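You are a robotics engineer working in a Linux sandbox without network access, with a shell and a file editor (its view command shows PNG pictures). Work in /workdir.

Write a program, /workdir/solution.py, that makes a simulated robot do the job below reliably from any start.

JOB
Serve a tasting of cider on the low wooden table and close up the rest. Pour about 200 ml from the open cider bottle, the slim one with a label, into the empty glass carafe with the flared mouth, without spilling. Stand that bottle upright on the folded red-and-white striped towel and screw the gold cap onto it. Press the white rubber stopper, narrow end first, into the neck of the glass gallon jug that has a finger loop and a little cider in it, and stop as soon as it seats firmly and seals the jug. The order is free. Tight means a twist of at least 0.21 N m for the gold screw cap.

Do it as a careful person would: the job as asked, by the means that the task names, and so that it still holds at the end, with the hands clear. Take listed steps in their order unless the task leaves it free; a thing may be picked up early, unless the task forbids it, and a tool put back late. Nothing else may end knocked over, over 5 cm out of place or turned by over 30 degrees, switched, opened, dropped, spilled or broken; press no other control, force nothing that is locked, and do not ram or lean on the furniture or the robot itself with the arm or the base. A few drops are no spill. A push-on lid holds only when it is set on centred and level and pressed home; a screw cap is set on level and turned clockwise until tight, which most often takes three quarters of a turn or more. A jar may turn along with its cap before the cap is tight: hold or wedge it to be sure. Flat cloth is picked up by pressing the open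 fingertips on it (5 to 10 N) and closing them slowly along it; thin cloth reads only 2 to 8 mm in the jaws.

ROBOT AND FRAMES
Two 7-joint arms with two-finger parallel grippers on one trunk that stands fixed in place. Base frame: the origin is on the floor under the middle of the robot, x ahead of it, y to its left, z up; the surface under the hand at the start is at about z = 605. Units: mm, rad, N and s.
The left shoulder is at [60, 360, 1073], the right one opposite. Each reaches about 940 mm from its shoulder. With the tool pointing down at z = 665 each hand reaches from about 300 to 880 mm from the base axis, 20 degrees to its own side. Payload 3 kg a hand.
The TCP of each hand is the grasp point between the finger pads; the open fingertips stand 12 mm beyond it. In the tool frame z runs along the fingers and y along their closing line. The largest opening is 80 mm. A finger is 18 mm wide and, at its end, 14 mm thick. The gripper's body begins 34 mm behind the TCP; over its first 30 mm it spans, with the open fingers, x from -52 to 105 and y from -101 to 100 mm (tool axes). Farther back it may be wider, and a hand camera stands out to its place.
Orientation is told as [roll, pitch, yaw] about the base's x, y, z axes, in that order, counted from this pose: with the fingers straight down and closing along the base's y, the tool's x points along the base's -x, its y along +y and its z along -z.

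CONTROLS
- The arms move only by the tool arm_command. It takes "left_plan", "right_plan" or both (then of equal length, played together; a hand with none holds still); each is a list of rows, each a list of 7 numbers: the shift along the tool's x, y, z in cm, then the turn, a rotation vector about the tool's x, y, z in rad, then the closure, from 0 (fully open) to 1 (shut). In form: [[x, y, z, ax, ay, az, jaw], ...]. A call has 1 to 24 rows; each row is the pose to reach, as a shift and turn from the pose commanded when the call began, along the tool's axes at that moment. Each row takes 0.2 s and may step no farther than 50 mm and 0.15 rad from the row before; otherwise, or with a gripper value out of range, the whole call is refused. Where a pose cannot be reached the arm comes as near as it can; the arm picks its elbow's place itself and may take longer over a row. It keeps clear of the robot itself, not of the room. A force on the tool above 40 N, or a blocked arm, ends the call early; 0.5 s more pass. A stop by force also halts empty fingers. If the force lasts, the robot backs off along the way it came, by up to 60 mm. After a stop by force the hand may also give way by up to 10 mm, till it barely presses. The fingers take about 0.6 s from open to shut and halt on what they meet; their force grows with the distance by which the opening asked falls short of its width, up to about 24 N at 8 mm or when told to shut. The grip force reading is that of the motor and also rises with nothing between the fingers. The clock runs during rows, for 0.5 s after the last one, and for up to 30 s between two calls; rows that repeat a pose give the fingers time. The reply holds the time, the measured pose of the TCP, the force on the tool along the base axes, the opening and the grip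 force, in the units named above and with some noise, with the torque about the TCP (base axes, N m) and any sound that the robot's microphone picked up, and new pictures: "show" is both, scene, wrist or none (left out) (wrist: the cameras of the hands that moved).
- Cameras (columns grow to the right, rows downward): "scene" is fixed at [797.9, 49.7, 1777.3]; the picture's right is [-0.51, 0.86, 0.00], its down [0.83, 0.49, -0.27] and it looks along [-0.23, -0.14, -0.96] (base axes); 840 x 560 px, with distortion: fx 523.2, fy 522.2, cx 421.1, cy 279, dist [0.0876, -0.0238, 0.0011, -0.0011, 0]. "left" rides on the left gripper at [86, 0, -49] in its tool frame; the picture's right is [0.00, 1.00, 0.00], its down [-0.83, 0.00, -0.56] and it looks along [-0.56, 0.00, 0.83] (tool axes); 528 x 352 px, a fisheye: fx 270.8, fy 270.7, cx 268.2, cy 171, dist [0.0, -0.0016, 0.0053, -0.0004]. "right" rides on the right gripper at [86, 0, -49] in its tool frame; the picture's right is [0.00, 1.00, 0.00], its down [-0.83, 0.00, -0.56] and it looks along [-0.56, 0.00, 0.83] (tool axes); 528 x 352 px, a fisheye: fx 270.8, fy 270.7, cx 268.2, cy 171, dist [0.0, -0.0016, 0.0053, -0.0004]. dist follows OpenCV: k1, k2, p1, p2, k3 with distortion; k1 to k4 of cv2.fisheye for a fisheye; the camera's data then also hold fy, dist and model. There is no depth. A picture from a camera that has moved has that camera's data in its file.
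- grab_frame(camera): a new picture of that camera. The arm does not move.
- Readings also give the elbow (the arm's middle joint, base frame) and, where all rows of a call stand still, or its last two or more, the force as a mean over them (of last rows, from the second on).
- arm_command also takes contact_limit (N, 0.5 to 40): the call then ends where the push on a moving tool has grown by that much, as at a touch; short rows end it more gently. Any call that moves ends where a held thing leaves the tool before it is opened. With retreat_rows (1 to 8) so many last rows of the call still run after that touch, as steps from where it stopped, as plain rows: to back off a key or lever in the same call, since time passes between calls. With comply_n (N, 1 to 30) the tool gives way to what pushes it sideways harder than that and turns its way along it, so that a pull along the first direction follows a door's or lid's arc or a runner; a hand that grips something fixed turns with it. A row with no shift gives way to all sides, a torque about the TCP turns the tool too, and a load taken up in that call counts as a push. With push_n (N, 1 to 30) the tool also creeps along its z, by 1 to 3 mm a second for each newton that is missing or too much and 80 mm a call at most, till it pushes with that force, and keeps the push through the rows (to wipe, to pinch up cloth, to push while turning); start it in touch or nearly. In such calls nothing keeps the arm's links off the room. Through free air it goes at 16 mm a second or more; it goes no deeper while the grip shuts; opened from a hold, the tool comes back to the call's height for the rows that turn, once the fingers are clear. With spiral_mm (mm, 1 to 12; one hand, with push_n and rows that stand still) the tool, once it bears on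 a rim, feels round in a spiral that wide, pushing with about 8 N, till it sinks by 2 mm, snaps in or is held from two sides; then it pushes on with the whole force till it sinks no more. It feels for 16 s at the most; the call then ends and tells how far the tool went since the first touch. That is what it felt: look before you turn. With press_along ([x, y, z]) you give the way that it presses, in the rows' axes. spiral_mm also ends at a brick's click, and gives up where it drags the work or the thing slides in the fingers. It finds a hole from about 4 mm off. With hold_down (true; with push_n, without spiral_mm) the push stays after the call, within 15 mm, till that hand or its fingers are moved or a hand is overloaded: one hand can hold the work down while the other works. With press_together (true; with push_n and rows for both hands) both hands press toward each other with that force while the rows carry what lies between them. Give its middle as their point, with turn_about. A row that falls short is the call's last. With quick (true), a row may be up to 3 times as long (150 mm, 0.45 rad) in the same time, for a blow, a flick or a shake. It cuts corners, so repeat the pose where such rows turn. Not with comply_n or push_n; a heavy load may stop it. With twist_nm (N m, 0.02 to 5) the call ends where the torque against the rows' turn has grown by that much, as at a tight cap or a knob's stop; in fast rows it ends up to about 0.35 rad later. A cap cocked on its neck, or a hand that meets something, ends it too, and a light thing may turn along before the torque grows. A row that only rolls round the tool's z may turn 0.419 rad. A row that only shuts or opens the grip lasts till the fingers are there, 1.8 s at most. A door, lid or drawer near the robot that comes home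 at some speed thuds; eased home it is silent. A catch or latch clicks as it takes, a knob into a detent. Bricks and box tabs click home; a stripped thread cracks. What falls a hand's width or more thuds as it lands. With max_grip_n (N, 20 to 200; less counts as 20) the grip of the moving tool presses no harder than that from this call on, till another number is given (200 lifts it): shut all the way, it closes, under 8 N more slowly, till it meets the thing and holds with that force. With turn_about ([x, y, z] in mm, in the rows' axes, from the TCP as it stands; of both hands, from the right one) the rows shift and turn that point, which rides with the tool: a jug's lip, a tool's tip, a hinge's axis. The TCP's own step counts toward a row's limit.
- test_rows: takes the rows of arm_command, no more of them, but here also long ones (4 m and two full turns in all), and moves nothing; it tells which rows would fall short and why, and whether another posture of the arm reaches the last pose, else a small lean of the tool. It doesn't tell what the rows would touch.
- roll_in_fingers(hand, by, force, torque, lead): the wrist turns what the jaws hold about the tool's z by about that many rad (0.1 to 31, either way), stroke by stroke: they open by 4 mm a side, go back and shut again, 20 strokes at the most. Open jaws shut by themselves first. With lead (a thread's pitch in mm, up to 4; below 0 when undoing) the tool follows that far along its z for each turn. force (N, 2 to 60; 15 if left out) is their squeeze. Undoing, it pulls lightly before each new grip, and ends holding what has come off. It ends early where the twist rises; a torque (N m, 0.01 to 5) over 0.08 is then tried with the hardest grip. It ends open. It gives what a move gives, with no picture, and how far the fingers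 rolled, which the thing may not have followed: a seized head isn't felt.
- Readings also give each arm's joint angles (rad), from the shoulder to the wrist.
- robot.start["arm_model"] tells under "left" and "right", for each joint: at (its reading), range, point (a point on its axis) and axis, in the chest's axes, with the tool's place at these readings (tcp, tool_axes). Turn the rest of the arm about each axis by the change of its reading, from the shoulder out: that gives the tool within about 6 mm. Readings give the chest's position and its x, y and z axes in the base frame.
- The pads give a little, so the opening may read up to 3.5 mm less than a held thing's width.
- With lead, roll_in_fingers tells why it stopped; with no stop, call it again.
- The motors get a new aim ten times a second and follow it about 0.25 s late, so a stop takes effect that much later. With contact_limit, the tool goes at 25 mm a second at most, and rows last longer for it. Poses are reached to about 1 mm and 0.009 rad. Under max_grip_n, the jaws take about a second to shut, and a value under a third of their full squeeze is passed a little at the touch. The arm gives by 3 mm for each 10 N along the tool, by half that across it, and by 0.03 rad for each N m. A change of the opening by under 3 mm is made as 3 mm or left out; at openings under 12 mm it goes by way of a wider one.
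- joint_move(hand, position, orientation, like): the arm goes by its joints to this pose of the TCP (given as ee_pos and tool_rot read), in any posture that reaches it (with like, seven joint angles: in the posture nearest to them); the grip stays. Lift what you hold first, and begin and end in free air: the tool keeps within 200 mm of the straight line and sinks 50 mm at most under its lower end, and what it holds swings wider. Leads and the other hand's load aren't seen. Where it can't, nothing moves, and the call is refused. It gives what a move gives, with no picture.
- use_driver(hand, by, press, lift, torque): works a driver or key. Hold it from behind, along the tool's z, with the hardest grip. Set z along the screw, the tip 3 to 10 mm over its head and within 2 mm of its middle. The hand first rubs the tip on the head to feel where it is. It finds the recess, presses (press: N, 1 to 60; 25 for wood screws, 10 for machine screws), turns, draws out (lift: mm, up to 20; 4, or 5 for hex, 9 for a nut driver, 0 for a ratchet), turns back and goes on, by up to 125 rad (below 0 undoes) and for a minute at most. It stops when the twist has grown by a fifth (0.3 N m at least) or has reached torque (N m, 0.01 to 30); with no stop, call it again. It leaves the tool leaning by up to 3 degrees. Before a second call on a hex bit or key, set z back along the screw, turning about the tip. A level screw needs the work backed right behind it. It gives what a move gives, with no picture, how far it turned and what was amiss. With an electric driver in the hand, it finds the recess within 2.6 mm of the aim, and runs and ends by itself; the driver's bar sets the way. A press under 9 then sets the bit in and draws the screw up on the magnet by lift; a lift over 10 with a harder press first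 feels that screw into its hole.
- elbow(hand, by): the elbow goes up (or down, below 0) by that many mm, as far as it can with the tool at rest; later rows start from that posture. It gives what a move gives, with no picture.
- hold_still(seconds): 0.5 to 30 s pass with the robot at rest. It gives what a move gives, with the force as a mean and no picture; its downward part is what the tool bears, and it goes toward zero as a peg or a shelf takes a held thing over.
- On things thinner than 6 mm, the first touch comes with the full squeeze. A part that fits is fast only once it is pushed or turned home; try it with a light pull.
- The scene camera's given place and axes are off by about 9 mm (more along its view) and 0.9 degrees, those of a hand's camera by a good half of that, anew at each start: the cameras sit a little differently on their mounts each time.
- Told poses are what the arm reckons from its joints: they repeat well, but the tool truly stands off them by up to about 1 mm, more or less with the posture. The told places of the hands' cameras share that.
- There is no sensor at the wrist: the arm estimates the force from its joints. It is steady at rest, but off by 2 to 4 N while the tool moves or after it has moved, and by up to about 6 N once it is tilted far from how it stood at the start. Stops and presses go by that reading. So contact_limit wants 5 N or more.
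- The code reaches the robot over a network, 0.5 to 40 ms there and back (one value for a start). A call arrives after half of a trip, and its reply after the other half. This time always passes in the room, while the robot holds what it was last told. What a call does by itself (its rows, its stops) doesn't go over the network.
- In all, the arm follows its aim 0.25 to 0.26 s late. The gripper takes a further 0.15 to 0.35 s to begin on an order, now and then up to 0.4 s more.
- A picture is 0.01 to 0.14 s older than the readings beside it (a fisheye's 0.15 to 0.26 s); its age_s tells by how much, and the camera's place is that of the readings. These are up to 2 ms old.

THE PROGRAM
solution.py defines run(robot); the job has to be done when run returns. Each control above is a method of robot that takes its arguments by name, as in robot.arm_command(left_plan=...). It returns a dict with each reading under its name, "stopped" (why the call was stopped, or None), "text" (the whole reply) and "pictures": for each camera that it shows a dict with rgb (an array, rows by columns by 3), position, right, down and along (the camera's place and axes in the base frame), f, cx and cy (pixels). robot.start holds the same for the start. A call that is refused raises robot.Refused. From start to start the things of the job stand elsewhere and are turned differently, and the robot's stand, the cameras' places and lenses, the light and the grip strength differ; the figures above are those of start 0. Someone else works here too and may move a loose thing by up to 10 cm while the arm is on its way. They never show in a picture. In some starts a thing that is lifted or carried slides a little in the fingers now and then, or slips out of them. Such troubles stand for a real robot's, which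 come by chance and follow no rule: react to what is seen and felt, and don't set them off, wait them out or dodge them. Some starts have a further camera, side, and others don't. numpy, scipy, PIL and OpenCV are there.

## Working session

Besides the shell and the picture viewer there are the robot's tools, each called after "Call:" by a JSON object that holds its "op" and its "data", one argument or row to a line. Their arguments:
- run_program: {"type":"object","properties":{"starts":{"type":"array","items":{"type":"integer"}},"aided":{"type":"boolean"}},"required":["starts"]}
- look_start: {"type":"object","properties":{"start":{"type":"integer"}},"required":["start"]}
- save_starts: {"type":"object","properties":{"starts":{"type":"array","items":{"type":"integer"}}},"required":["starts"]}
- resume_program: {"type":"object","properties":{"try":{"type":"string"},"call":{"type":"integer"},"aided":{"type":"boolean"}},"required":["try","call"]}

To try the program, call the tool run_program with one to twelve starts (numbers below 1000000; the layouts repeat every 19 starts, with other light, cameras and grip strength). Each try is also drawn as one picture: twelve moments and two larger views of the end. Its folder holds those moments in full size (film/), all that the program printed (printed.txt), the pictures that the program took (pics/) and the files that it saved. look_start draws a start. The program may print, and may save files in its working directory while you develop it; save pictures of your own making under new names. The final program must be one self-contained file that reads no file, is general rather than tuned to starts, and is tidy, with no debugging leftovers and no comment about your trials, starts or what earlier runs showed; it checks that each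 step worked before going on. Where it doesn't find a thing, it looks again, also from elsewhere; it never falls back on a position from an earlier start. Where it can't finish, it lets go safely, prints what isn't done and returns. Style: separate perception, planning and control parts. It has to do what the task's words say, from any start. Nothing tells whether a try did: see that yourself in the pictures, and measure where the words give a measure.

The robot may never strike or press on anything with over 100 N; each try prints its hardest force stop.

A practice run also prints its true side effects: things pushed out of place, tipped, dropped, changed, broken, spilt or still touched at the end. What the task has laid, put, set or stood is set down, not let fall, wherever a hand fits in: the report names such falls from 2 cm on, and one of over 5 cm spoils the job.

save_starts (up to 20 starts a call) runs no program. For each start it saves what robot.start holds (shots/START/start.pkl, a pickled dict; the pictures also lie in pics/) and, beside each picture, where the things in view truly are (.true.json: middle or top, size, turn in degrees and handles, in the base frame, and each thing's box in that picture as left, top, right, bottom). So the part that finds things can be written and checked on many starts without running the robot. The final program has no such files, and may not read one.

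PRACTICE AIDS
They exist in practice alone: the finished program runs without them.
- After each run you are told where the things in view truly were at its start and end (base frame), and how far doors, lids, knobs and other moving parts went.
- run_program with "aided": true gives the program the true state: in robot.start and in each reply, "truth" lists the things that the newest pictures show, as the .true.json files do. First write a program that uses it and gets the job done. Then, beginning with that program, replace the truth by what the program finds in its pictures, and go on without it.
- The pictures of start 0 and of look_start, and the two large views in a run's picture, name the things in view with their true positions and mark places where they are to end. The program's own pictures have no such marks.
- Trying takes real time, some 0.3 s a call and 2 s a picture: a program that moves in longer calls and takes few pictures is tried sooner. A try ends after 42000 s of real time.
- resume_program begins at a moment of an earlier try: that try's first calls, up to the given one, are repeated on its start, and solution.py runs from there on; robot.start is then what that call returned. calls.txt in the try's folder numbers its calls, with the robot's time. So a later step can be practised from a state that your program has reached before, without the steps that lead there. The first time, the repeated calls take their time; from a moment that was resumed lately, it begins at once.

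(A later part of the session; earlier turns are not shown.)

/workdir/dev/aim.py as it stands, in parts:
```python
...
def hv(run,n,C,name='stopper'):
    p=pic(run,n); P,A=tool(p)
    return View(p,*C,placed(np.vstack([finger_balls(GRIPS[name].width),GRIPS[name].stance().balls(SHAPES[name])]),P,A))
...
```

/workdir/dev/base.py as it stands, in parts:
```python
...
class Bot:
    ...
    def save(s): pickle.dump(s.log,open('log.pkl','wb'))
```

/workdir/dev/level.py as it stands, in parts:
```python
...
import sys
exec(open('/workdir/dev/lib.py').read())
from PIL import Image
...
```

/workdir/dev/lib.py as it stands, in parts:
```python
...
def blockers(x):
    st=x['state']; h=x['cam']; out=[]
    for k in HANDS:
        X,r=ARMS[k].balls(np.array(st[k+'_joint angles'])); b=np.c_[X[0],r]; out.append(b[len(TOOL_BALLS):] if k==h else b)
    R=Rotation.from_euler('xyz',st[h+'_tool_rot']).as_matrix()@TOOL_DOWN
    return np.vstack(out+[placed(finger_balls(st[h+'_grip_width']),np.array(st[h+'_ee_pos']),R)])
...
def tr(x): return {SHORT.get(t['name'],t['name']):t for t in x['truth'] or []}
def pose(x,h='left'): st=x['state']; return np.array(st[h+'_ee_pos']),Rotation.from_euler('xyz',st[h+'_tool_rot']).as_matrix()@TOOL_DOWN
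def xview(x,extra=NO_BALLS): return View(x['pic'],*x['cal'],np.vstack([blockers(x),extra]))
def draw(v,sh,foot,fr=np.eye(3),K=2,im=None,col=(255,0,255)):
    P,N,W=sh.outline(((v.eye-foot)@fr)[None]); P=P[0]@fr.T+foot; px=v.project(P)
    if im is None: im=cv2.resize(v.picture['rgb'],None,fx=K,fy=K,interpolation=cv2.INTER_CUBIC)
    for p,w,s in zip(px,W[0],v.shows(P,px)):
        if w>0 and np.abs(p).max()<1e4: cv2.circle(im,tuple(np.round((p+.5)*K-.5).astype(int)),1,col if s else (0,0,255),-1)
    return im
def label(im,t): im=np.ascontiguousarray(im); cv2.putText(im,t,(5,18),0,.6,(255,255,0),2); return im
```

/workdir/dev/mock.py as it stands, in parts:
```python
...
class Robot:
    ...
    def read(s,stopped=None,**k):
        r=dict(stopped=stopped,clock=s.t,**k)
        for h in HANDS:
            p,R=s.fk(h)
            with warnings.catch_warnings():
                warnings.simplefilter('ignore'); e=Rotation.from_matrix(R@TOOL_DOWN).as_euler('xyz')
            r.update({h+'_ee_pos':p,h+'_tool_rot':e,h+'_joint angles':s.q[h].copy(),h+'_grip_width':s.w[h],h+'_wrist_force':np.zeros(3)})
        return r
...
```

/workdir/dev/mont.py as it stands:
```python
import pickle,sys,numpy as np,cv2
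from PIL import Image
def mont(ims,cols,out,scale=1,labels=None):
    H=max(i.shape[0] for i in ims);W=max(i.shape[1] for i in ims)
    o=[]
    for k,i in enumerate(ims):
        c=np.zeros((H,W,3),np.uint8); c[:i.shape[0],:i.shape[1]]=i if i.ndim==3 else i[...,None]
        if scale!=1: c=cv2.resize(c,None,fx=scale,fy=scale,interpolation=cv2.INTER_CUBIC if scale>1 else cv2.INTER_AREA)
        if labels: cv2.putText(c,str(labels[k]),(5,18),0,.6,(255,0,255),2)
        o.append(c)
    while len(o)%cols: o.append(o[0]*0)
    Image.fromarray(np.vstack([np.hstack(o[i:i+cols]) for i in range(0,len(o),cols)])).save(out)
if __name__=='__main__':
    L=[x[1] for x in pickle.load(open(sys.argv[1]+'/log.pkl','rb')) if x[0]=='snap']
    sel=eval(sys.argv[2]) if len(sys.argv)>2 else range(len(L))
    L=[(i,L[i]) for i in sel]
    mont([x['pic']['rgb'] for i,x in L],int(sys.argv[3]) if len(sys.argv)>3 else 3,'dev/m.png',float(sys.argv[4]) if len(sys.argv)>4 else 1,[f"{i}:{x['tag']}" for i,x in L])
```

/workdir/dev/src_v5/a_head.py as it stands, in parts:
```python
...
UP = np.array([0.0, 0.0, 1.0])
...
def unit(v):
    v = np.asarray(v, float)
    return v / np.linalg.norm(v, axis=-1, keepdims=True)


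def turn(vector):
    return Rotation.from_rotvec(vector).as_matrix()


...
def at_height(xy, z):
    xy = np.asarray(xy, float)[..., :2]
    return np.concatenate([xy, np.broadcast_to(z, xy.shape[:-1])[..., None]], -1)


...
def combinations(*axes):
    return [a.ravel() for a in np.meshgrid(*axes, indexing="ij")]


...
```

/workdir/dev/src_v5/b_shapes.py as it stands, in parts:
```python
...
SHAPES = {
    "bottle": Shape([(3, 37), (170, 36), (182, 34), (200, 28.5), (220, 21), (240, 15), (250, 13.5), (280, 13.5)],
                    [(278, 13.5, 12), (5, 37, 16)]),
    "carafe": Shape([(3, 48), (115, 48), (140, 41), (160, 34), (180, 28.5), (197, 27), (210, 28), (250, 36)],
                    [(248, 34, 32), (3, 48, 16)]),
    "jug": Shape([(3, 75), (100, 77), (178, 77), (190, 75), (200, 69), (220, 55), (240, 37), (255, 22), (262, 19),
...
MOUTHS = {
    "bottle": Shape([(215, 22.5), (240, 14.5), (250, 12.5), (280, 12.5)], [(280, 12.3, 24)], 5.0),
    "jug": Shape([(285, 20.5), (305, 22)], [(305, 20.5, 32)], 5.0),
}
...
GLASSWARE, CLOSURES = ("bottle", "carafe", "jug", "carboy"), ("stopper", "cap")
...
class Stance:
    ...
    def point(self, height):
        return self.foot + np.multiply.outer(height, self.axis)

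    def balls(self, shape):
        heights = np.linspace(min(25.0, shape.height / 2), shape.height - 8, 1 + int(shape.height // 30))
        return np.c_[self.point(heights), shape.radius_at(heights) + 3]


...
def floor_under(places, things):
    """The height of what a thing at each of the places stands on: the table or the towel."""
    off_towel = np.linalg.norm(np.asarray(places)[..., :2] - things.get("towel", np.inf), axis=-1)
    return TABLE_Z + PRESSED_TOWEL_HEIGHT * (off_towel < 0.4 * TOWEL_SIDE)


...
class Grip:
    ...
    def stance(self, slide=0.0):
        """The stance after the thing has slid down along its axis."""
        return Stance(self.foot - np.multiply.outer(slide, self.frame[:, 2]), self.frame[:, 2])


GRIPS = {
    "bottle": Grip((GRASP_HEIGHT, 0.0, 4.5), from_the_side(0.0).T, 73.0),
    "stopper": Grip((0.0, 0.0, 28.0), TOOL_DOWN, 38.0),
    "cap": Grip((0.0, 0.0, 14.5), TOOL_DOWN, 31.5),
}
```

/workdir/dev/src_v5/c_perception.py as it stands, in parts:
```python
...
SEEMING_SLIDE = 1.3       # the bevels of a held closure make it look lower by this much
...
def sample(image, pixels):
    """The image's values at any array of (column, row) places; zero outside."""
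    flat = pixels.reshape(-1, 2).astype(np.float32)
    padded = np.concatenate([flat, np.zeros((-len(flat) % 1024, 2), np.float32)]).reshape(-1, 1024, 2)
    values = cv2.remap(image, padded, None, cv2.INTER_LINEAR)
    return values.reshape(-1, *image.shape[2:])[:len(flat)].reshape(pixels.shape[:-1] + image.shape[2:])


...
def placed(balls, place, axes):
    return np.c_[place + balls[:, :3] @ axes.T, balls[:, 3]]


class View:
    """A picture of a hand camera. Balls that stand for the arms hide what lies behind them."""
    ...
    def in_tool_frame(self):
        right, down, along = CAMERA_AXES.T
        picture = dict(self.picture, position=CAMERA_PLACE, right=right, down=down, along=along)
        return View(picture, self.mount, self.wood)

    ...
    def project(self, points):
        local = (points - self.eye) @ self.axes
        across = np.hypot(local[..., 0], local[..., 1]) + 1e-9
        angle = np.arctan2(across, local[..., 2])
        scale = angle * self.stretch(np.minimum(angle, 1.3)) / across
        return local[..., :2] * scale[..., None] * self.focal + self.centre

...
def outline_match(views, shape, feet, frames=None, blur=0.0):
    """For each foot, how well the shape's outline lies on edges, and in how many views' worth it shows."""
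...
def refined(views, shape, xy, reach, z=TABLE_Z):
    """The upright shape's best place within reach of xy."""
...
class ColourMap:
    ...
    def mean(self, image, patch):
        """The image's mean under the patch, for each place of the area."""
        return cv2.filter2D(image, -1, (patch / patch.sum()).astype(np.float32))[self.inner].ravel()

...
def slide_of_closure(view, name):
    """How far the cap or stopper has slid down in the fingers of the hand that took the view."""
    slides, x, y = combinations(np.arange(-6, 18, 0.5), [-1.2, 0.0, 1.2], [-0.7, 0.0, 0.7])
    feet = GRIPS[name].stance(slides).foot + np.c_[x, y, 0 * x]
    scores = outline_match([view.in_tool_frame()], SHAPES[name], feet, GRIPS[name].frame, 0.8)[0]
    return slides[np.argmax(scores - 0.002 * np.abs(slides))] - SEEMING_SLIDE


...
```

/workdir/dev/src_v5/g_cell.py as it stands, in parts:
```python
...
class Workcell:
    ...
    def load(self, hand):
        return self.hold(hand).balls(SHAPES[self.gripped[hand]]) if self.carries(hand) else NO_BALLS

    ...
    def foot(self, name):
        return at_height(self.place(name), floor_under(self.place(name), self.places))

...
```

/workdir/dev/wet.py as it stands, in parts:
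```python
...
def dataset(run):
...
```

View /tmp/m.png

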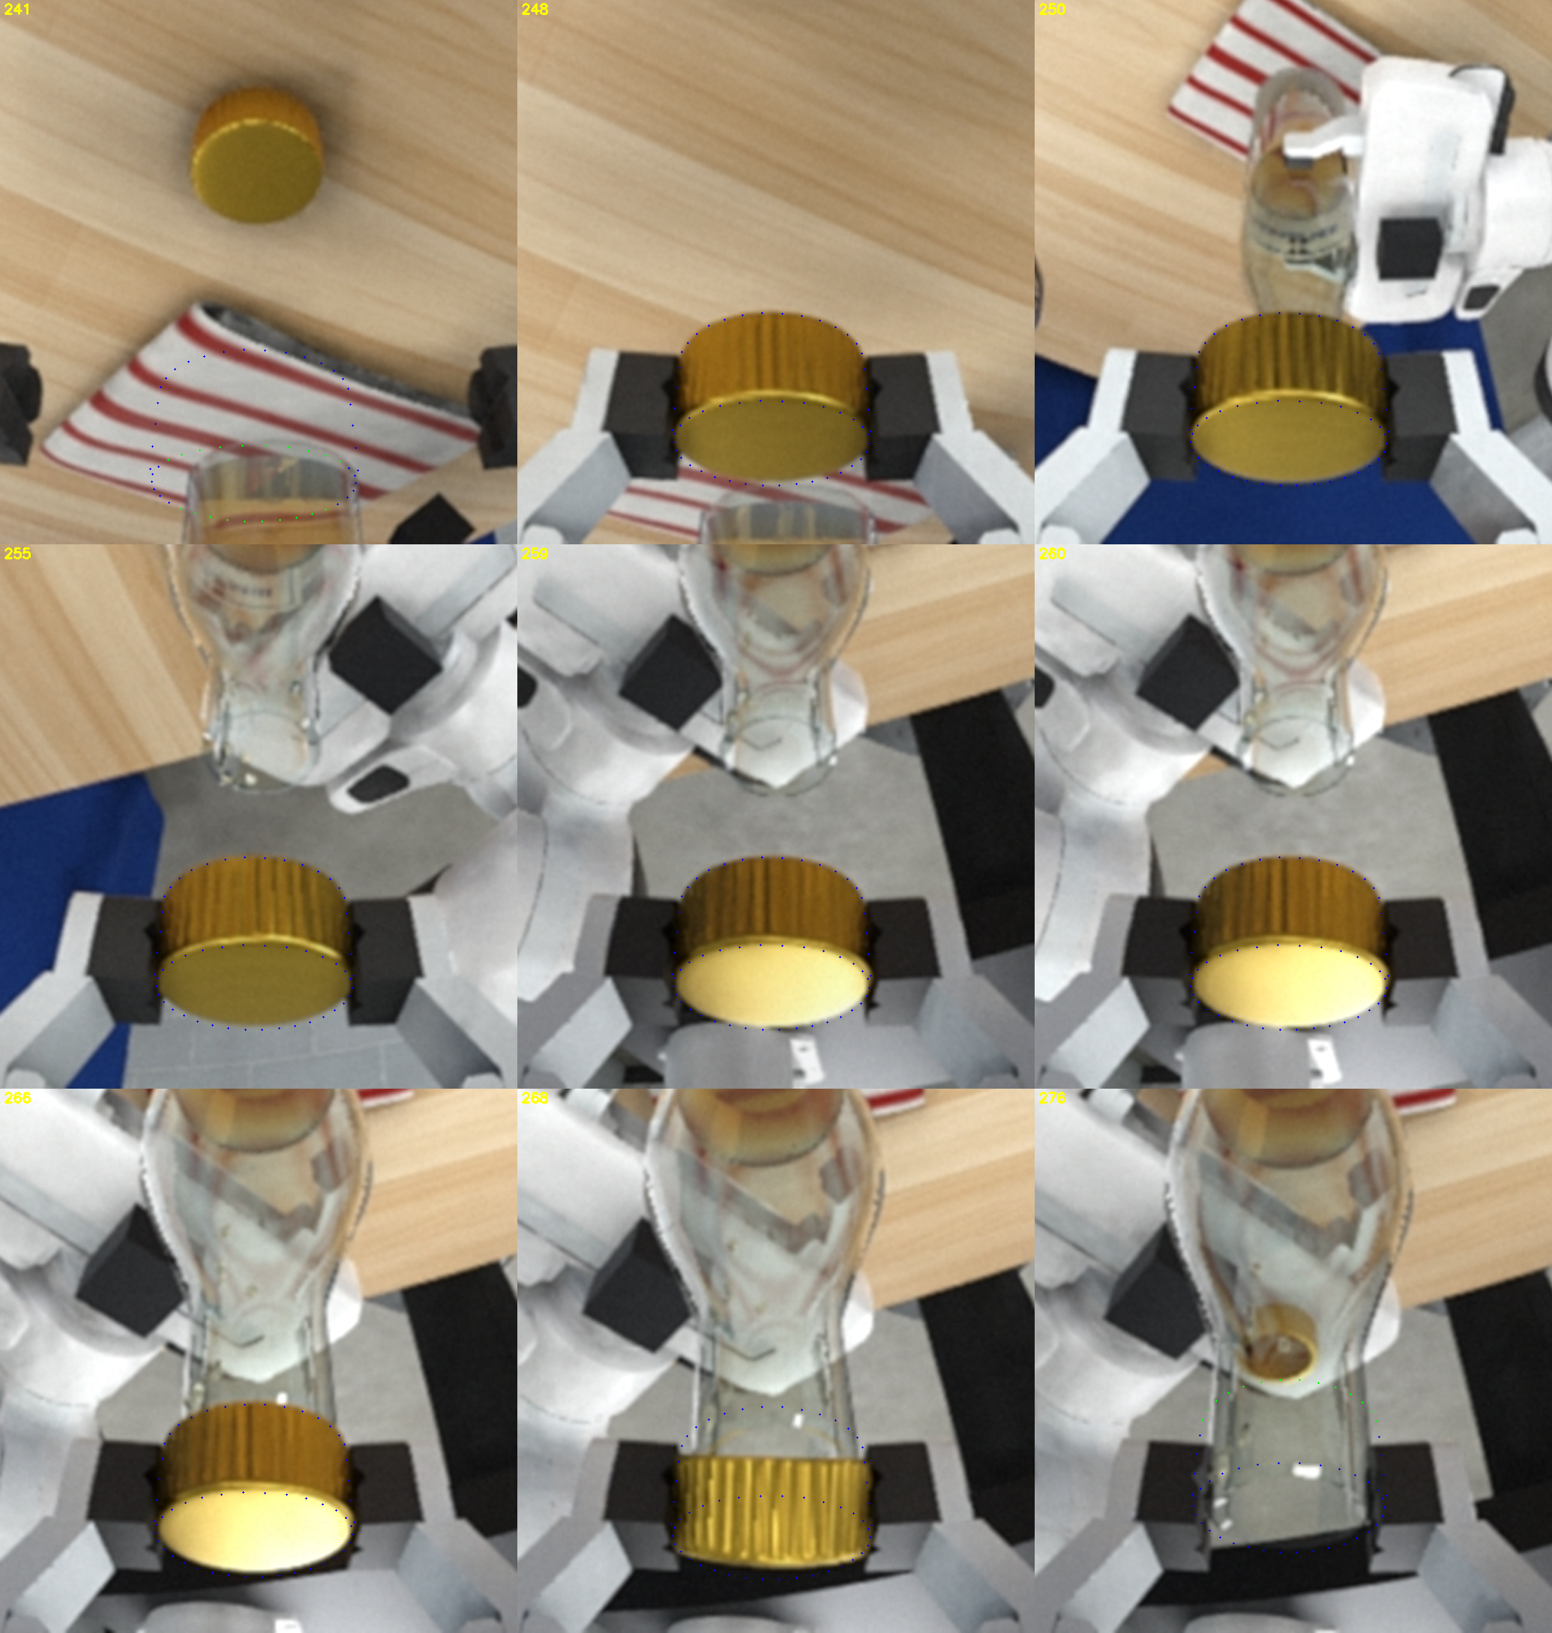

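```bash
cd /workdir; cat src/e_moves.py | sed -n 1,75p; cat > /tmp/t.py <<'EOF'
exec(open('/workdir/dev/aim.py').read().split("if __name__")[0])
def closure_in_fingers(view,name):
    view,shape,grip=view.in_tool_frame(),SHAPES[name],GRIPS[name]
    slides, x, y = combinations(np.arange(-6, 18, 0.5), [-1.2, 0.0, 1.2], [-0.7, 0.0, 0.7])
    fits=[]
    arm=PIV[name]
    for tilt in np.radians(np.arange(-45,46,3.)):
        frame=turn([0,tilt,0])@grip.frame
        feet=grip.stance(slides).point(arm)+np.c_[x,y,0*x]-arm*frame[:,2]
        sc=outline_match([view],shape,feet,frame,0.8)[0]-0.002*np.abs(slides)
        fits.append((sc.max(),np.degrees(tilt),slides[sc.argmax()]-SEEMING_SLIDE,x[sc.argmax()]))
    return np.array(max(fits)),fits[15][0]
PIV={'cap':9.,'stopper':29.}
if __name__=='__main__':
  for run,ns,name in(('035_start310',['248','260','266','268','276'],'cap'),('034_start305',['063','083','087','088','138','141'],'stopper')):
    for n in ns:
        t=time.time(); r=closure_in_fingers(hv(run,n+'_right',dataset(run)['cal'],name),name); print(run,n,r,round(time.time()-t,2))
  for f in sorted(glob.glob('runs/03[01]_*/log.pkl')):
    run=f.split('/')[1]; L=load(run)
    for name in CLOSURES:
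        S=[x for x in L if x['cam']=='right' and x['gripped'].get('right')==name and 'set_on_mouth' in x['tag'] and 'find_rim' not in x['tag']]
        print(run,name,*[f"| {tr(x).get(name,{}).get('tilt')} {closure_in_fingers(xview(x),name)[0]} {slide_of_closure(xview(x),name):.1f}" for x in S])
EOF
python3 /tmp/t.py
```

```text
YAWS = np.radians(np.arange(-180, 180, 10.0))
APPROACH = 60.0           # straight way of the open hand onto the bottle
HOVER = 200.0             # of the open hand over the start of that way
LIFT = 50.0
CLEAR_Z = 1000.0          # a hand that points down passes over the glassware from this height on
LIP_RADIUS = 12.0
TILT_OVER_MOUTH = np.radians(55)
LAST_TILT = np.radians(96)
OVER_MOUTH = 45.0         # of a held closure while the hand looks at the mouth
STROKE = 2.4              # rad that the wrist turns the cap by in one go
LOWEST_GRASP = 16.5       # of a leaning hand's TCP over the table
LEANS = (0.0, -0.38, 0.45, 0.85)          # of a hand that comes down on a closure; farther, it would meet the table
# Leans as the hand grips a closure and as it sets it down: pairs that turn it up, and pairs that only move it.
MOVING_LEANS = np.array([(-0.38, 1.0), (0.85, -0.38), (-0.15, 1.0), *zip(LEANS, LEANS)])


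def pick(route, option):
    """One option's poses out of a route that has a pose for each option."""
    return [(place[option] if np.ndim(place) == 2 else place, axes[option] if np.ndim(axes) == 3 else axes)
            for place, axes in route]


def raised(pose, height):
    return pose[0] + height * UP, pose[1]


def holding_pose(name, foot, yaw, hold=None):
    """Tool pose that has the held thing upright with its foot at a point."""
    axes = (from_the_side if name == "bottle" else from_above)(yaw)
    return foot - axes @ (hold or GRIPS[name].stance()).foot, axes


def backed_off(pose):
    return pose[0] - APPROACH * pose[1][..., 2] + 20 * UP, pose[1]


def pouring_pose(carafe, yaw, way, tilt, hold):
    """Tool pose for the bottle rolled by tilt to one side (way), its lip over or on its way to the carafe."""
    yaw, way = np.broadcast_arrays(yaw, way)
    forward = -way[..., None] * from_the_side(yaw)[..., 1]
    axes = from_the_side(yaw) @ about_z(way * tilt)
    lip = hold.point(SHAPES["bottle"].height) - way[..., None] * [0.0, LIP_RADIUS, 0.0]
    share = min(tilt / TILT_OVER_MOUTH, 1.0)
    ahead = np.interp(share, [0, 0.5, 1], [-115, -53, 0])
    over_rim = SHAPES["carafe"].height + 13 + 37 / np.tan(np.clip(tilt, TILT_OVER_MOUTH, np.pi / 2))
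    height = np.interp(share, [0.3, 1], [SHAPES["bottle"].height + LIFT, over_rim])
    return at_height(carafe, TABLE_Z + height) + forward * ahead - (axes @ lip[..., None])[..., 0], axes


def tilting_route(carafe, yaw, way, first, last, hold, step=0.24):
    tilts = np.linspace(first, last, 2 + int(abs(last - first) / step))[1:]
    return [pouring_pose(carafe, yaw, way, tilt, hold) for tilt in tilts]


def rolling_route(pose, angle):
    return [(pose[0], pose[1] @ about_z(part)) for part in np.linspace(0, angle, 2 + int(abs(angle)))[1:]]


def plan_descent(planner, name, poses):
    """Ways to come straight down into each of the poses, at the cap or the stopper."""
    choices = planner.entering(at_height(poses[0], CLEAR_Z), poses[1], 6)
    return planner.following(planner.following(choices, [raised(poses, 60)]), [poses], (name,))


def moving_grasps(attitude):
    """Poses to grip a tipped or cramped closure in, the leans to set it down at, and a price for each."""
    askew, pair = combinations(YAWS, np.arange(len(MOVING_LEANS)))
    first, last = MOVING_LEANS[pair].T
    useful = (first == last) | (attitude.tilt == np.pi) | (attitude.tilt > 0) & (np.abs(askew) < 0.2)
    place = at_height(attitude.middle, max(attitude.middle[2] + 4, TABLE_Z + LOWEST_GRASP))
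    axes = from_above(attitude.bearing + askew - np.pi * (last > first), first)
    price = 60 * np.abs(np.sin(2 * askew) * np.sin(attitude.tilt)) + 20 * np.abs(first) - 300 * np.abs(last - first)
    return (place, axes[useful]), last[useful], price[useful]


035_start310 248 (array([ 0.68,  0.  , -0.3 , -1.2 ]), np.float64(0.6778891738425534)) 0.28
035_start310 260 (array([ 0.75,  0.  , -0.3 , -1.2 ]), np.float64(0.7465576475701843)) 0.27
035_start310 266 (array([ 0.75,  0.  , -0.8 , -1.2 ]), np.float64(0.7532780643204273)) 0.28
035_start310 268 (array([ 0.57, 33.  , -2.8 , -1.2 ]), np.float64(0.21277840174968482)) 0.27
035_start310 276 (array([ 0.23,  0.  ,  4.2 , -1.2 ]), np.float64(0.23423884390301541)) 0.27
034_start305 063 (array([ 0.6,  3. , -0.3, -1.2]), np.float64(0.5536899940996312)) 0.31
034_start305 083 (array([ 0.46,  0.  ,  0.2 , -1.2 ]), np.float64(0.4591345062489963)) 0.29
034_start305 087 (array([ 0.43, -6.  , -0.8 , -1.2 ]), np.float64(0.3753555821719956)) 0.28
034_start305 088 (array([ 0.42, -6.  , -0.8 , -1.2 ]), np.float64(0.3753321529016093)) 0.25
034_start305 138 (array([ 0.53,  3.  ,  0.2 , -1.2 ]), np.float64(0.4748545627691528)) 0.25
034_start305 141 (array([ 0.52,  3.  ,  0.2 , -1.2 ]), np.float64(0.4995911770412733)) 0.24
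030_start200 stopper | 0 [ 0.45  3.   -0.8  -1.2 ] -0.3 | 0 [ 0.45  0.   -0.3   0.  ] -0.3
030_start200 cap | 0 [ 0.66 -3.    0.7  -1.2 ] 0.7 | 0 [ 0.68 -3.    0.7  -1.2 ] -0.3
030_start210 stopper | 1 [0.42 0.   0.7  0.  ] 0.7 | 1 [ 0.44 -3.    1.2   0.  ] 1.2
030_start210 cap | 1 [ 0.65  0.    4.7  -1.2 ] 4.7 | 0 [ 0.61  0.    4.7  -1.2 ] 4.7 | 0 [ 0.58  0.    4.7  -1.2 ] 4.7
030_start211 stopper | 1 [ 0.56  0.    1.2  -1.2 ] 1.2 | 2 [ 0.53 -3.    0.7  -1.2 ] 0.2 | 1 [ 0.49 -3.    0.7  -1.2 ] 0.2
030_start211 cap | 0 [ 0.78  0.   -0.3  -1.2 ] -0.3 | 1 [ 0.72  3.   -0.8  -1.2 ] -0.8 | 17 [ 0.69 15.   -1.3  -1.2 ] -4.3
030_start212 stopper | 1 [ 0.44  0.    0.7  -1.2 ] 0.7 | 1 [ 0.5  0.   0.7 -1.2] 0.7
030_start212 cap | 0 [ 0.76  0.   -0.3   0.  ] -0.3 | 0 [ 0.7  0.  -0.3  0. ] -0.3
030_start213 stopper | 1 [ 0.48  0.   -0.3  -1.2 ] -0.3 | 0 [ 0.52  0.   -0.3  -1.2 ] -0.3
030_start213 cap | 0 [ 0.67 -3.    2.7   0.  ] 2.7 | 0 [0.63 0.   5.2  0.  ] 5.2 | 0 [0.65 0.   4.7  0.  ] 4.7
030_start214 stopper | 0 [ 0.48 -3.    1.2  -1.2 ] 0.7 | 0 [ 0.45 -3.    1.2  -1.2 ] 1.2
030_start214 cap | 0 [ 0.7  0.   4.2 -1.2] 4.2 | 1 [ 0.67  0.    4.2  -1.2 ] 4.2 | 0 [ 0.65  0.    4.2  -1.2 ] 4.2
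030_start215 stopper | 0 [ 0.67 -3.   -0.3   0.  ] 0.7 | 0 [ 0.63 -3.   -0.3   0.  ] 0.7
030_start215 cap | 0 [ 0.72 -3.    0.2   0.  ] 0.2 | 0 [ 0.71 -3.    0.7  -1.2 ] 0.2 | 12 [  0.7 -12.   -0.8   0. ] -1.8
030_start216 stopper | 1 [ 0.58  3.   -0.3  -1.2 ] -0.3 | 1 [ 0.52 -3.    0.2  -1.2 ] -0.3
030_start216 cap | 0 [0.75 0.   3.7  0.  ] 3.7 | 0 [0.76 0.   2.7  1.2 ] 2.7 | 0 [ 0.76 -3.    3.2   0.  ] 2.7
030_start217 stopper | 0 [ 0.46 -3.   -0.3   0.  ] 0.2 | 0 [ 0.47 -3.   -0.3   0.  ] -0.3
030_start217 cap | 0 [ 0.74  0.   -0.3  -1.2 ] -0.3 | 0 [ 0.75  0.   -0.3  -1.2 ] -0.3 | 0 [ 0.74  0.   -0.8   0.  ] -0.8
030_start218 stopper | 1 [ 0.55  0.    0.7  -1.2 ] 0.7 | 1 [ 0.49  3.   -0.8  -1.2 ] 0.2
030_start218 cap | 0 [ 0.73  0.   -0.3  -1.2 ] -0.3 | 0 [ 0.72  0.   -0.3  -1.2 ] -0.3 | 0 [ 0.7  0.  -0.3 -1.2] -0.3
030_start219 stopper | 0 [0.48 0.   0.7  0.  ] 0.7 | 0 [ 0.52 -3.    0.7   0.  ] 1.2
030_start219 cap | 0 [ 0.7  0.   5.2 -1.2] 5.2 | 0 [ 0.65  0.    5.2  -1.2 ] 5.2 | 0 [ 0.67  0.    5.2  -1.2 ] 5.2
030_start300 stopper | 0 [ 0.51  0.    0.2  -1.2 ] 0.2 | 0 [ 0.45  3.   -0.3  -1.2 ] 0.2 | 0 [ 0.48  0.   -0.3  -1.2 ] -0.3
030_start300 cap | 0 [0.74 3.   2.7  1.2 ] 3.2 | 0 [0.72 0.   3.2  0.  ] 3.2 | 0 [0.72 0.   3.2  0.  ] 3.2
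031_start211 stopper | 0 [ 0.58 -3.    1.2  -1.2 ] 0.7 | 0 [ 0.51 -3.    1.2  -1.2 ] 0.7
031_start211 cap | 1 [ 0.77  0.    0.2  -1.2 ] 0.2 | 0 [ 0.74  0.    0.2  -1.2 ] 0.2
031_start215 stopper | 0 [ 0.66 -3.    1.7  -1.2 ] 1.7 | 0 [ 0.61 -3.    1.7  -1.2 ] 1.7
031_start215 cap | 0 [ 0.76  0.   -0.3   0.  ] -0.3 | 0 [ 0.75  0.   -0.3   0.  ] -0.3 | 9 [  0.69 -12.    -1.8   -1.2 ] -2.8
031_start220 stopper | 0 [ 0.53 -3.   -0.3   1.2 ] 0.7 | 0 [ 0.48 -3.   -0.3   1.2 ] 0.7
031_start220 cap | 0 [ 0.71  0.    0.7  -1.2 ] 0.7 | 0 [ 0.68  0.    0.7  -1.2 ] 0.7 | 0 [ 0.67  0.    0.7  -1.2 ] 0.7
031_start221 stopper | 1 [ 0.5  3.   0.7 -1.2] 1.2 | 0 [ 0.43  3.    0.7  -1.2 ] 0.7
031_start221 cap | 1 [0.73 0.   0.7  0.  ] 0.7 | 1 [ 0.7  0.   1.7 -1.2] 1.7 | 0 [ 0.69  0.    1.2  -1.2 ] 1.2
031_start222 stopper | 0 [ 0.5 -3.   1.2  0. ] 0.7 | 0 [ 0.54 -3.    0.7   0.  ] 0.7
031_start222 cap | 0 [ 0.69  0.    0.2  -1.2 ] 0.2 | 0 [ 0.66  0.   -0.3  -1.2 ] -0.3 | 0 [ 0.65  0.   -0.3  -1.2 ] -0.3
031_start223 stopper | 0 [0.45 0.   0.2  0.  ] 0.2 | 0 [ 0.45 -3.    0.2   0.  ] 0.2
031_start223 cap | 0 [ 0.73 -3.    0.2   0.  ] 0.2 | 0 [0.7 0.  0.2 0. ] 0.2 | 0 [0.69 0.   0.2  0.  ] 0.2
031_start226 stopper | 1 [ 0.36 -3.    0.2  -1.2 ] 0.7 | 1 [ 0.43  0.    0.2  -1.2 ] 0.2
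031_start226 cap | 0 [ 0.67  0.    0.2  -1.2 ] 0.2 | 0 [ 0.67  0.   -0.3  -1.2 ] -0.3 | 0 [ 0.65  0.   -0.3  -1.2 ] -0.3
031_start227 stopper | 1 [ 0.43 -3.    1.7   0.  ] 1.7 | 1 [ 0.5 21.  -5.8 -1.2] 1.7
031_start227 cap | 0 [ 0.71 -3.    0.2   0.  ] 0.2 | 0 [0.67 0.   0.2  0.  ] 0.2 | 0 [0.64 0.   0.2  0.  ] 0.2
031_start228 stopper | 0 [ 0.54  0.    0.7  -1.2 ] 0.7 | 0 [ 0.51  0.    0.2  -1.2 ] 0.2
031_start228 cap | 1 [ 0.75 -3.    1.2  -1.2 ] 0.2 | 0 [ 0.73 -3.    1.2  -1.2 ] 0.2 | 0 [ 0.73 -3.    1.2  -1.2 ] 0.7
031_start229 stopper | 0 [ 0.54  0.    0.2  -1.2 ] 0.2 | 0 [ 0.47  0.    0.2  -1.2 ] 0.2
031_start229 cap | 0 [ 0.74 -3.    0.2   0.  ] 0.2 | 0 [0.71 0.   0.2  0.  ] 0.2 | 0 [0.69 0.   0.2  0.  ] 0.2
031_start234 stopper | 0 [ 0.59 -3.   -0.3   0.  ] -0.3 | 1 [ 0.58 -3.   -0.3   0.  ] -0.3
031_start234 cap | 1 [ 0.76  0.   -1.3   0.  ] -1.3 | 0 [ 0.73  0.   -0.8  -1.2 ] -0.8
031_start253 stopper | 0 [ 0.56 -3.    0.2  -1.2 ] 0.7 | 0 [ 0.6 -3.   0.2 -1.2] 0.7
031_start253 cap | 1 [ 0.66 -3.   -1.8  -1.2 ] -1.3 | 1 [ 0.68  0.   -1.8  -1.2 ] -1.8 | 1 [ 0.64  0.   -3.8  -1.2 ] -3.8
```

```bash
cd /workdir && sed -n 75,150p src/e_moves.py; cat > /tmp/m.py <<'EOF'
exec(open('/workdir/dev/aim.py').read().split("if __name__")[0])
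run='035_start310'; C=dataset(run)['cal']; ims=[]; foot=np.array([590.71,117.5,618.])
for n in ['255','259','266','268','276']:
    v=hv(run,n+'_right',C,'cap'); K=7 if n<'260' else 5
    print(n,refined([v],MOUTHS['bottle'],foot[:2],9.,618.))
    im=draw(v,MOUTHS['bottle'],foot,K=K); m=(v.project(foot+268*UP)*K).astype(int)
    ims.append(label(im[m[1]-320:m[1]+320,m[0]-280:m[0]+280],n))
ims.append(ims[0]*0)
Image.fromarray(np.vstack([np.hstack(ims[i:i+3]) for i in(0,3)])).save('/tmp/m.png')
EOF
python3 /tmp/m.py
```

```text
def plan_closing(planner, name, vessel, foot, hold, looks):
    """Ways to look at a mouth from sides a quarter turn apart, then to set the closure on it."""
    rim = foot + SHAPES[vessel].height * UP
    above = [holding_pose(name, rim + OVER_MOUTH * UP, YAWS - back * np.pi / 2, hold) for back in range(looks)[::-1]]
    seat = holding_pose(name, rim - 15 * UP, YAWS, hold)
    route = above + [seat] + (rolling_route(seat, STROKE) if name == "cap" else [])
    return planner.following(planner.entering(*raised(above[0], 25), 8), route, (vessel,)), above


def plan_pour(planner, choices, carafe, hold):
    """Ways to carry the lifted bottle beside the carafe and tilt it, with their route, yaw and way."""
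    _, yaw, way = combinations(choices.option, YAWS[::2], [1.0, -1.0])
    found, route = planner.carrying(choices.fork(len(YAWS)), pouring_pose(carafe, yaw, way, 0.0, hold),
                                    tilting_route(carafe, yaw, way, 0.0, LAST_TILT, hold), ("carafe",))
    return found, route, yaw, way


def plan_standing(planner, choices, spots, hold, touching=(), leaving=False):
    """Ways to carry the lifted bottle over one of the spots and lower it, with their route and foot."""
    _, spot, yaw = combinations(choices.option, np.arange(len(spots)), YAWS[::2] if len(spots) > 1 else YAWS)
    feet = np.array(spots)[spot]
    down = holding_pose("bottle", feet, yaw, hold)
    onward = [down] + ([backed_off(down), raised(backed_off(down), HOVER)] if leaving else [])
    found, route = planner.carrying(choices.fork(len(yaw) // len(choices)), raised(down, LIFT), onward, touching)
    return found, route, feet


def plan_bottle_grasp(planner, foot):
    """Ways to take the bottle from the side and lift it, one option for each of YAWS."""
    grasp = holding_pose("bottle", foot, YAWS)
    choices = planner.following(planner.entering(*raised(backed_off(grasp), HOVER)), [backed_off(grasp)])
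    return planner.ranked(planner.following(choices, [grasp, raised(grasp, LIFT)], ("bottle",)))


def plan_lookout(planner, target, points, blockers, elevations, distances, earlier=(), descent=0.0):
    """Ways to camera poses around the target, priced for what hides the points and for eyes used earlier."""
    bearing, elevation, distance = combinations(YAWS, elevations, distances)
    toward_eye = heading(bearing) * np.cos(elevation)[:, None] + np.outer(np.sin(elevation), UP)
    eyes = target + distance[:, None] * toward_eye
    lines = points - eyes[:, None]
    offsets = blockers[:, :3] - eyes[:, None]
    along = lines @ offsets.transpose(0, 2, 1)
    lengths = (lines ** 2).sum(-1, keepdims=True)
    share = np.clip(along / lengths, 0, (TABLE_Z - eyes[:, None, 2:]) / np.minimum(lines[..., 2:], -1))
    gaps = np.sqrt(np.abs((offsets ** 2).sum(-1)[:, None] - 2 * share * along + share ** 2 * lengths)) - blockers[:, 3]
    cost = 150 * ramp(gaps.min(-1, initial=np.inf), 15, 0).mean(1)
    cost += (distance - distances[0]) / 15 + 80 * np.abs(elevation - elevations[0])
    for eye in earlier:
        cost += 80 * ramp(toward_eye @ unit(eye - target), 0.45, 1.0)
    pose = looking(eyes, target, UP)
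    return planner.following(planner.entering(*raised(pose, descent), 5), [pose]), cost, pose


def plan_watch(planner, carafe, yaw, pouring_arm):
    """Ways to a low camera pose that shows the foot of the carafe and the side of the bottle tilted with that yaw."""
    target = at_height(carafe, TABLE_Z + 125)
    points = np.vstack([at_height(grid_around(carafe, 35, 35), TABLE_Z + z) for z in (10, 45)])
    others = [standing(xy).balls(SHAPES[name]) for name, xy in planner.places if name in ("jug", "carboy", *CLOSURES)]
    return plan_lookout(planner, target, points, np.vstack([pouring_arm, *others]), (0.12, 0.22), (330, 390, 280),
                        target + heading(yaw + np.array([0.5, 1.0, 1.5]) * np.pi), descent=200)


255 Sighting(xy=array([592.  , 120.86]), score=np.float64(0.3472719706156549), shown=np.float64(1.0))
259 Sighting(xy=array([588.64, 118.04]), score=np.float64(0.4271261336788924), shown=np.float64(1.0))
266 Sighting(xy=array([590.96, 116.21]), score=np.float64(0.5119053670071616), shown=np.float64(0.5170460531713619))
268 Sighting(xy=array([592.  , 114.68]), score=np.float64(0.5369777969993349), shown=np.float64(0.4371988115462443))
276 Sighting(xy=array([592.03, 115.43]), score=np.float64(0.5706188006615037), shown=np.float64(0.3781976237935503))
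```

View /tmp/m.png

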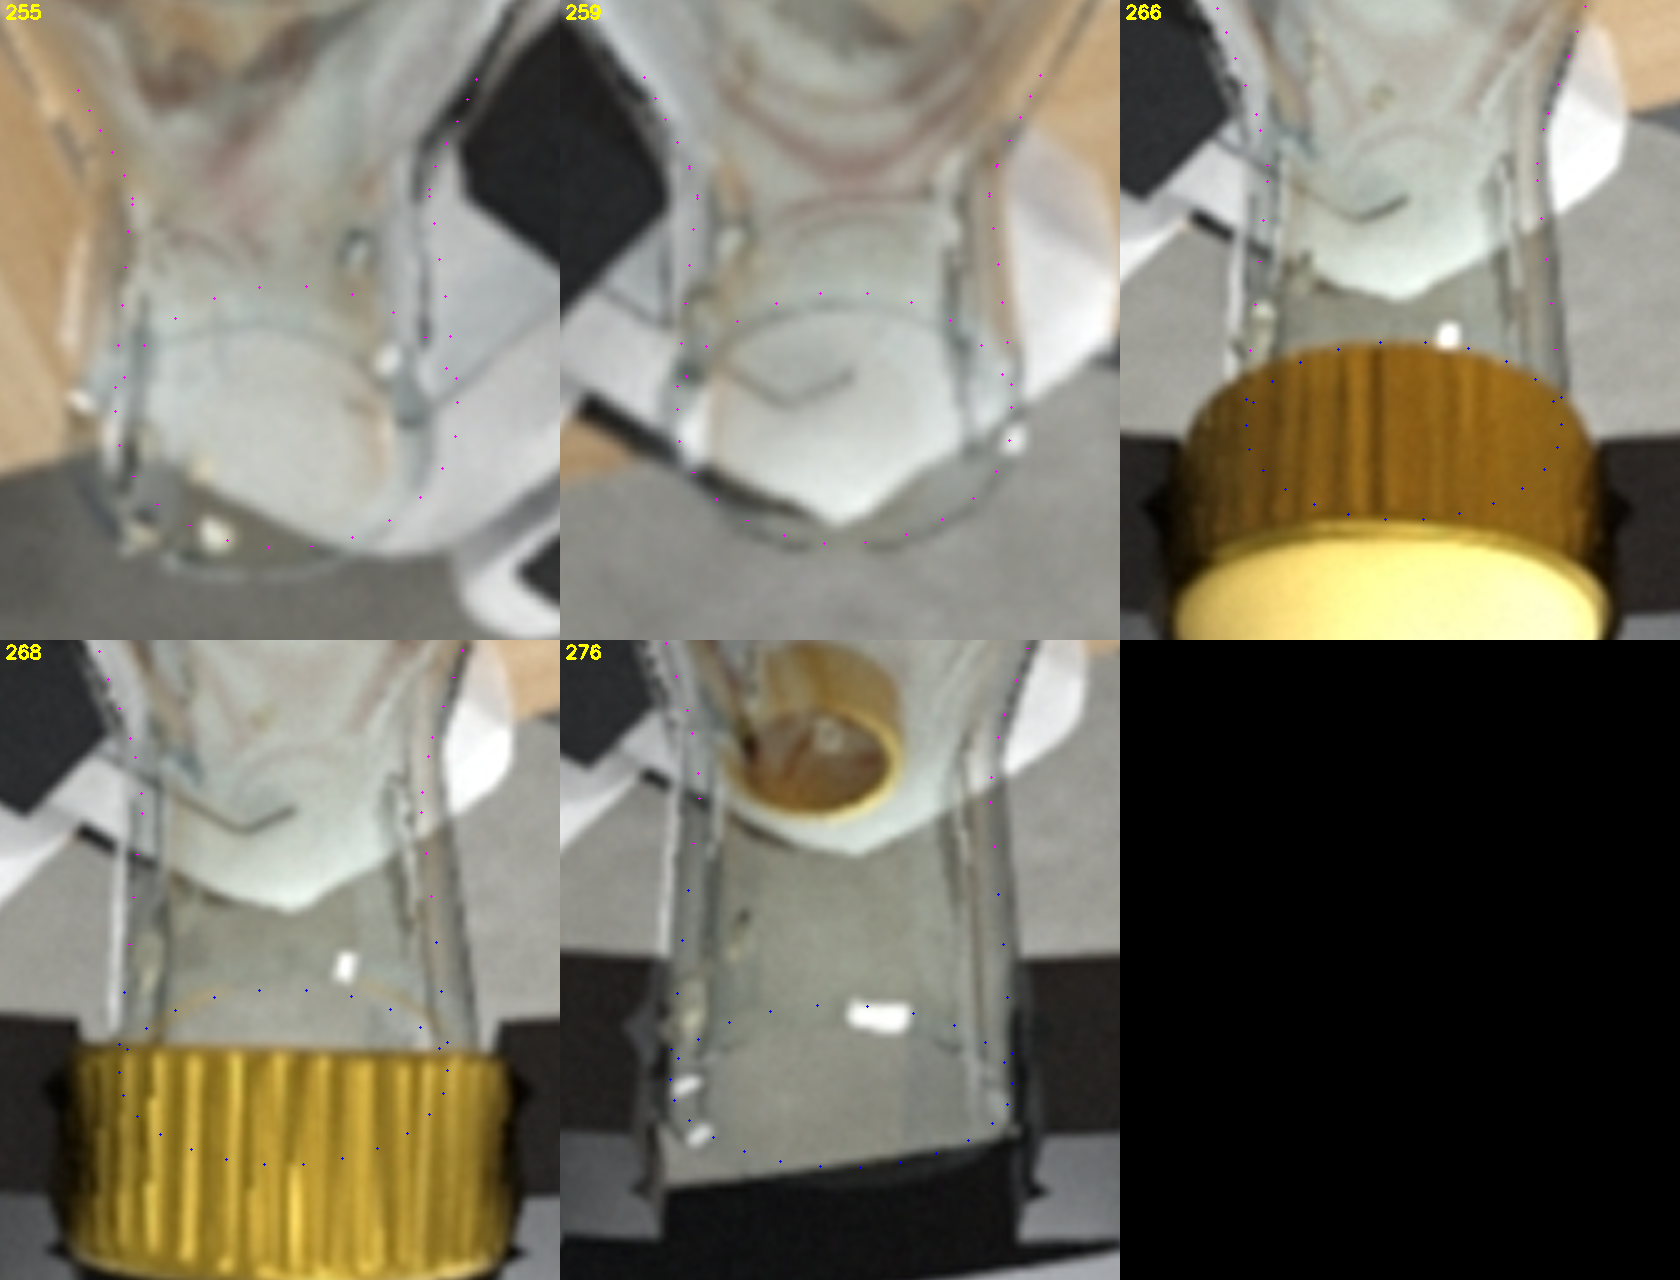

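```bash
cd /workdir; cp /tmp/t.py dev/tilt.py; cat > /tmp/g.py <<'EOF'
exec(open('/workdir/dev/lib.py').read())
D=[]
for f in sorted(glob.glob('runs/0[23]*/log.pkl')):
    run=f.split('/')[1]
    try: L=load(run)
    except Exception as e: continue
    for name,ves in(('stopper','jug'),('cap','bottle')):
        S=[x for x in L if x['cam']=='right' and x.get('gripped',{}).get('right')==name and 'slides' in x]
        k=3 if name=='stopper' else 2
        looks=[x for x in S if 'review<find_rim' in x['tag']][:k]; dep=[x for x in S if 'depth' in x['tag']][:2]
        T=[tr(x)[ves] for x in looks if ves in tr(x)]
        if len(looks)<k or not T: continue
        D.append(dict(run=run,ves=ves,looks=[(x['pic'],x['cal'],np.vstack([blockers(x),placed(GRIPS[name].stance(x['slides']['right']).balls(SHAPES[name]),*pose(x,'right'))])) for x in looks],xy=looks[0]['places'][ves],z=floor_under(looks[0]['places'][ves],looks[0]['places']),true=np.mean([t['centre'] for t in T],0),tilt=T[0]['tilt'],A=pose(looks[-1],'right')[1],seat=np.array(tr(dep[-1])[name]['centre']) if dep and name in tr(dep[-1]) else None))
pickle.dump(D,open('dev/mouths.pkl','wb')); print(len(D),sum(d['ves']=='jug' for d in D),sorted({d['run'][:3] for d in D}))
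# mean lateral profile of upright-edge strength about the true axis
from PIL import Image
out=[]
for ves,hs in(('bottle',np.arange(200,300,.25)),('jug',np.arange(235,335,.25))):
    acc=0;n=0;u=np.arange(-35,35,.125); acc2=0
    for d in D:
        if d['ves']!=ves or d['z']>606: continue
        for p,c,b in d['looks']:
            v=View(p,*c,b); foot=at_height(d['true'],605.); side=unit(np.cross(UP,v.eye-foot))
            px=v.project(foot+hs[:,None,None]*UP+u[None,:,None]*side); e=sample(v.edges,px)[...,0]; acc=acc+e; n+=1
    im=cv2.resize(np.clip(128+200*acc/n,0,255).astype(np.uint8),None,fx=1,fy=2); im=np.dstack([im]*3)
    for t in range(-30,31,5): cv2.line(im,(int((t+35)*8),0),(int((t+35)*8),12),(255,0,0)); cv2.putText(im,str(t),(int((t+35)*8)-8,25),0,.4,(255,0,0))
    for t in range(int(hs[0]),int(hs[-1]),5): cv2.putText(im,'-'+str(t),(0,int((t-hs[0])*8)+4),0,.4,(255,0,0))
    out.append(im)
Image.fromarray(np.hstack(out)).save('/tmp/m.png')
EOF
python3 /tmp/g.py
```

```text
70 35 ['026', '027', '030', '031']
```

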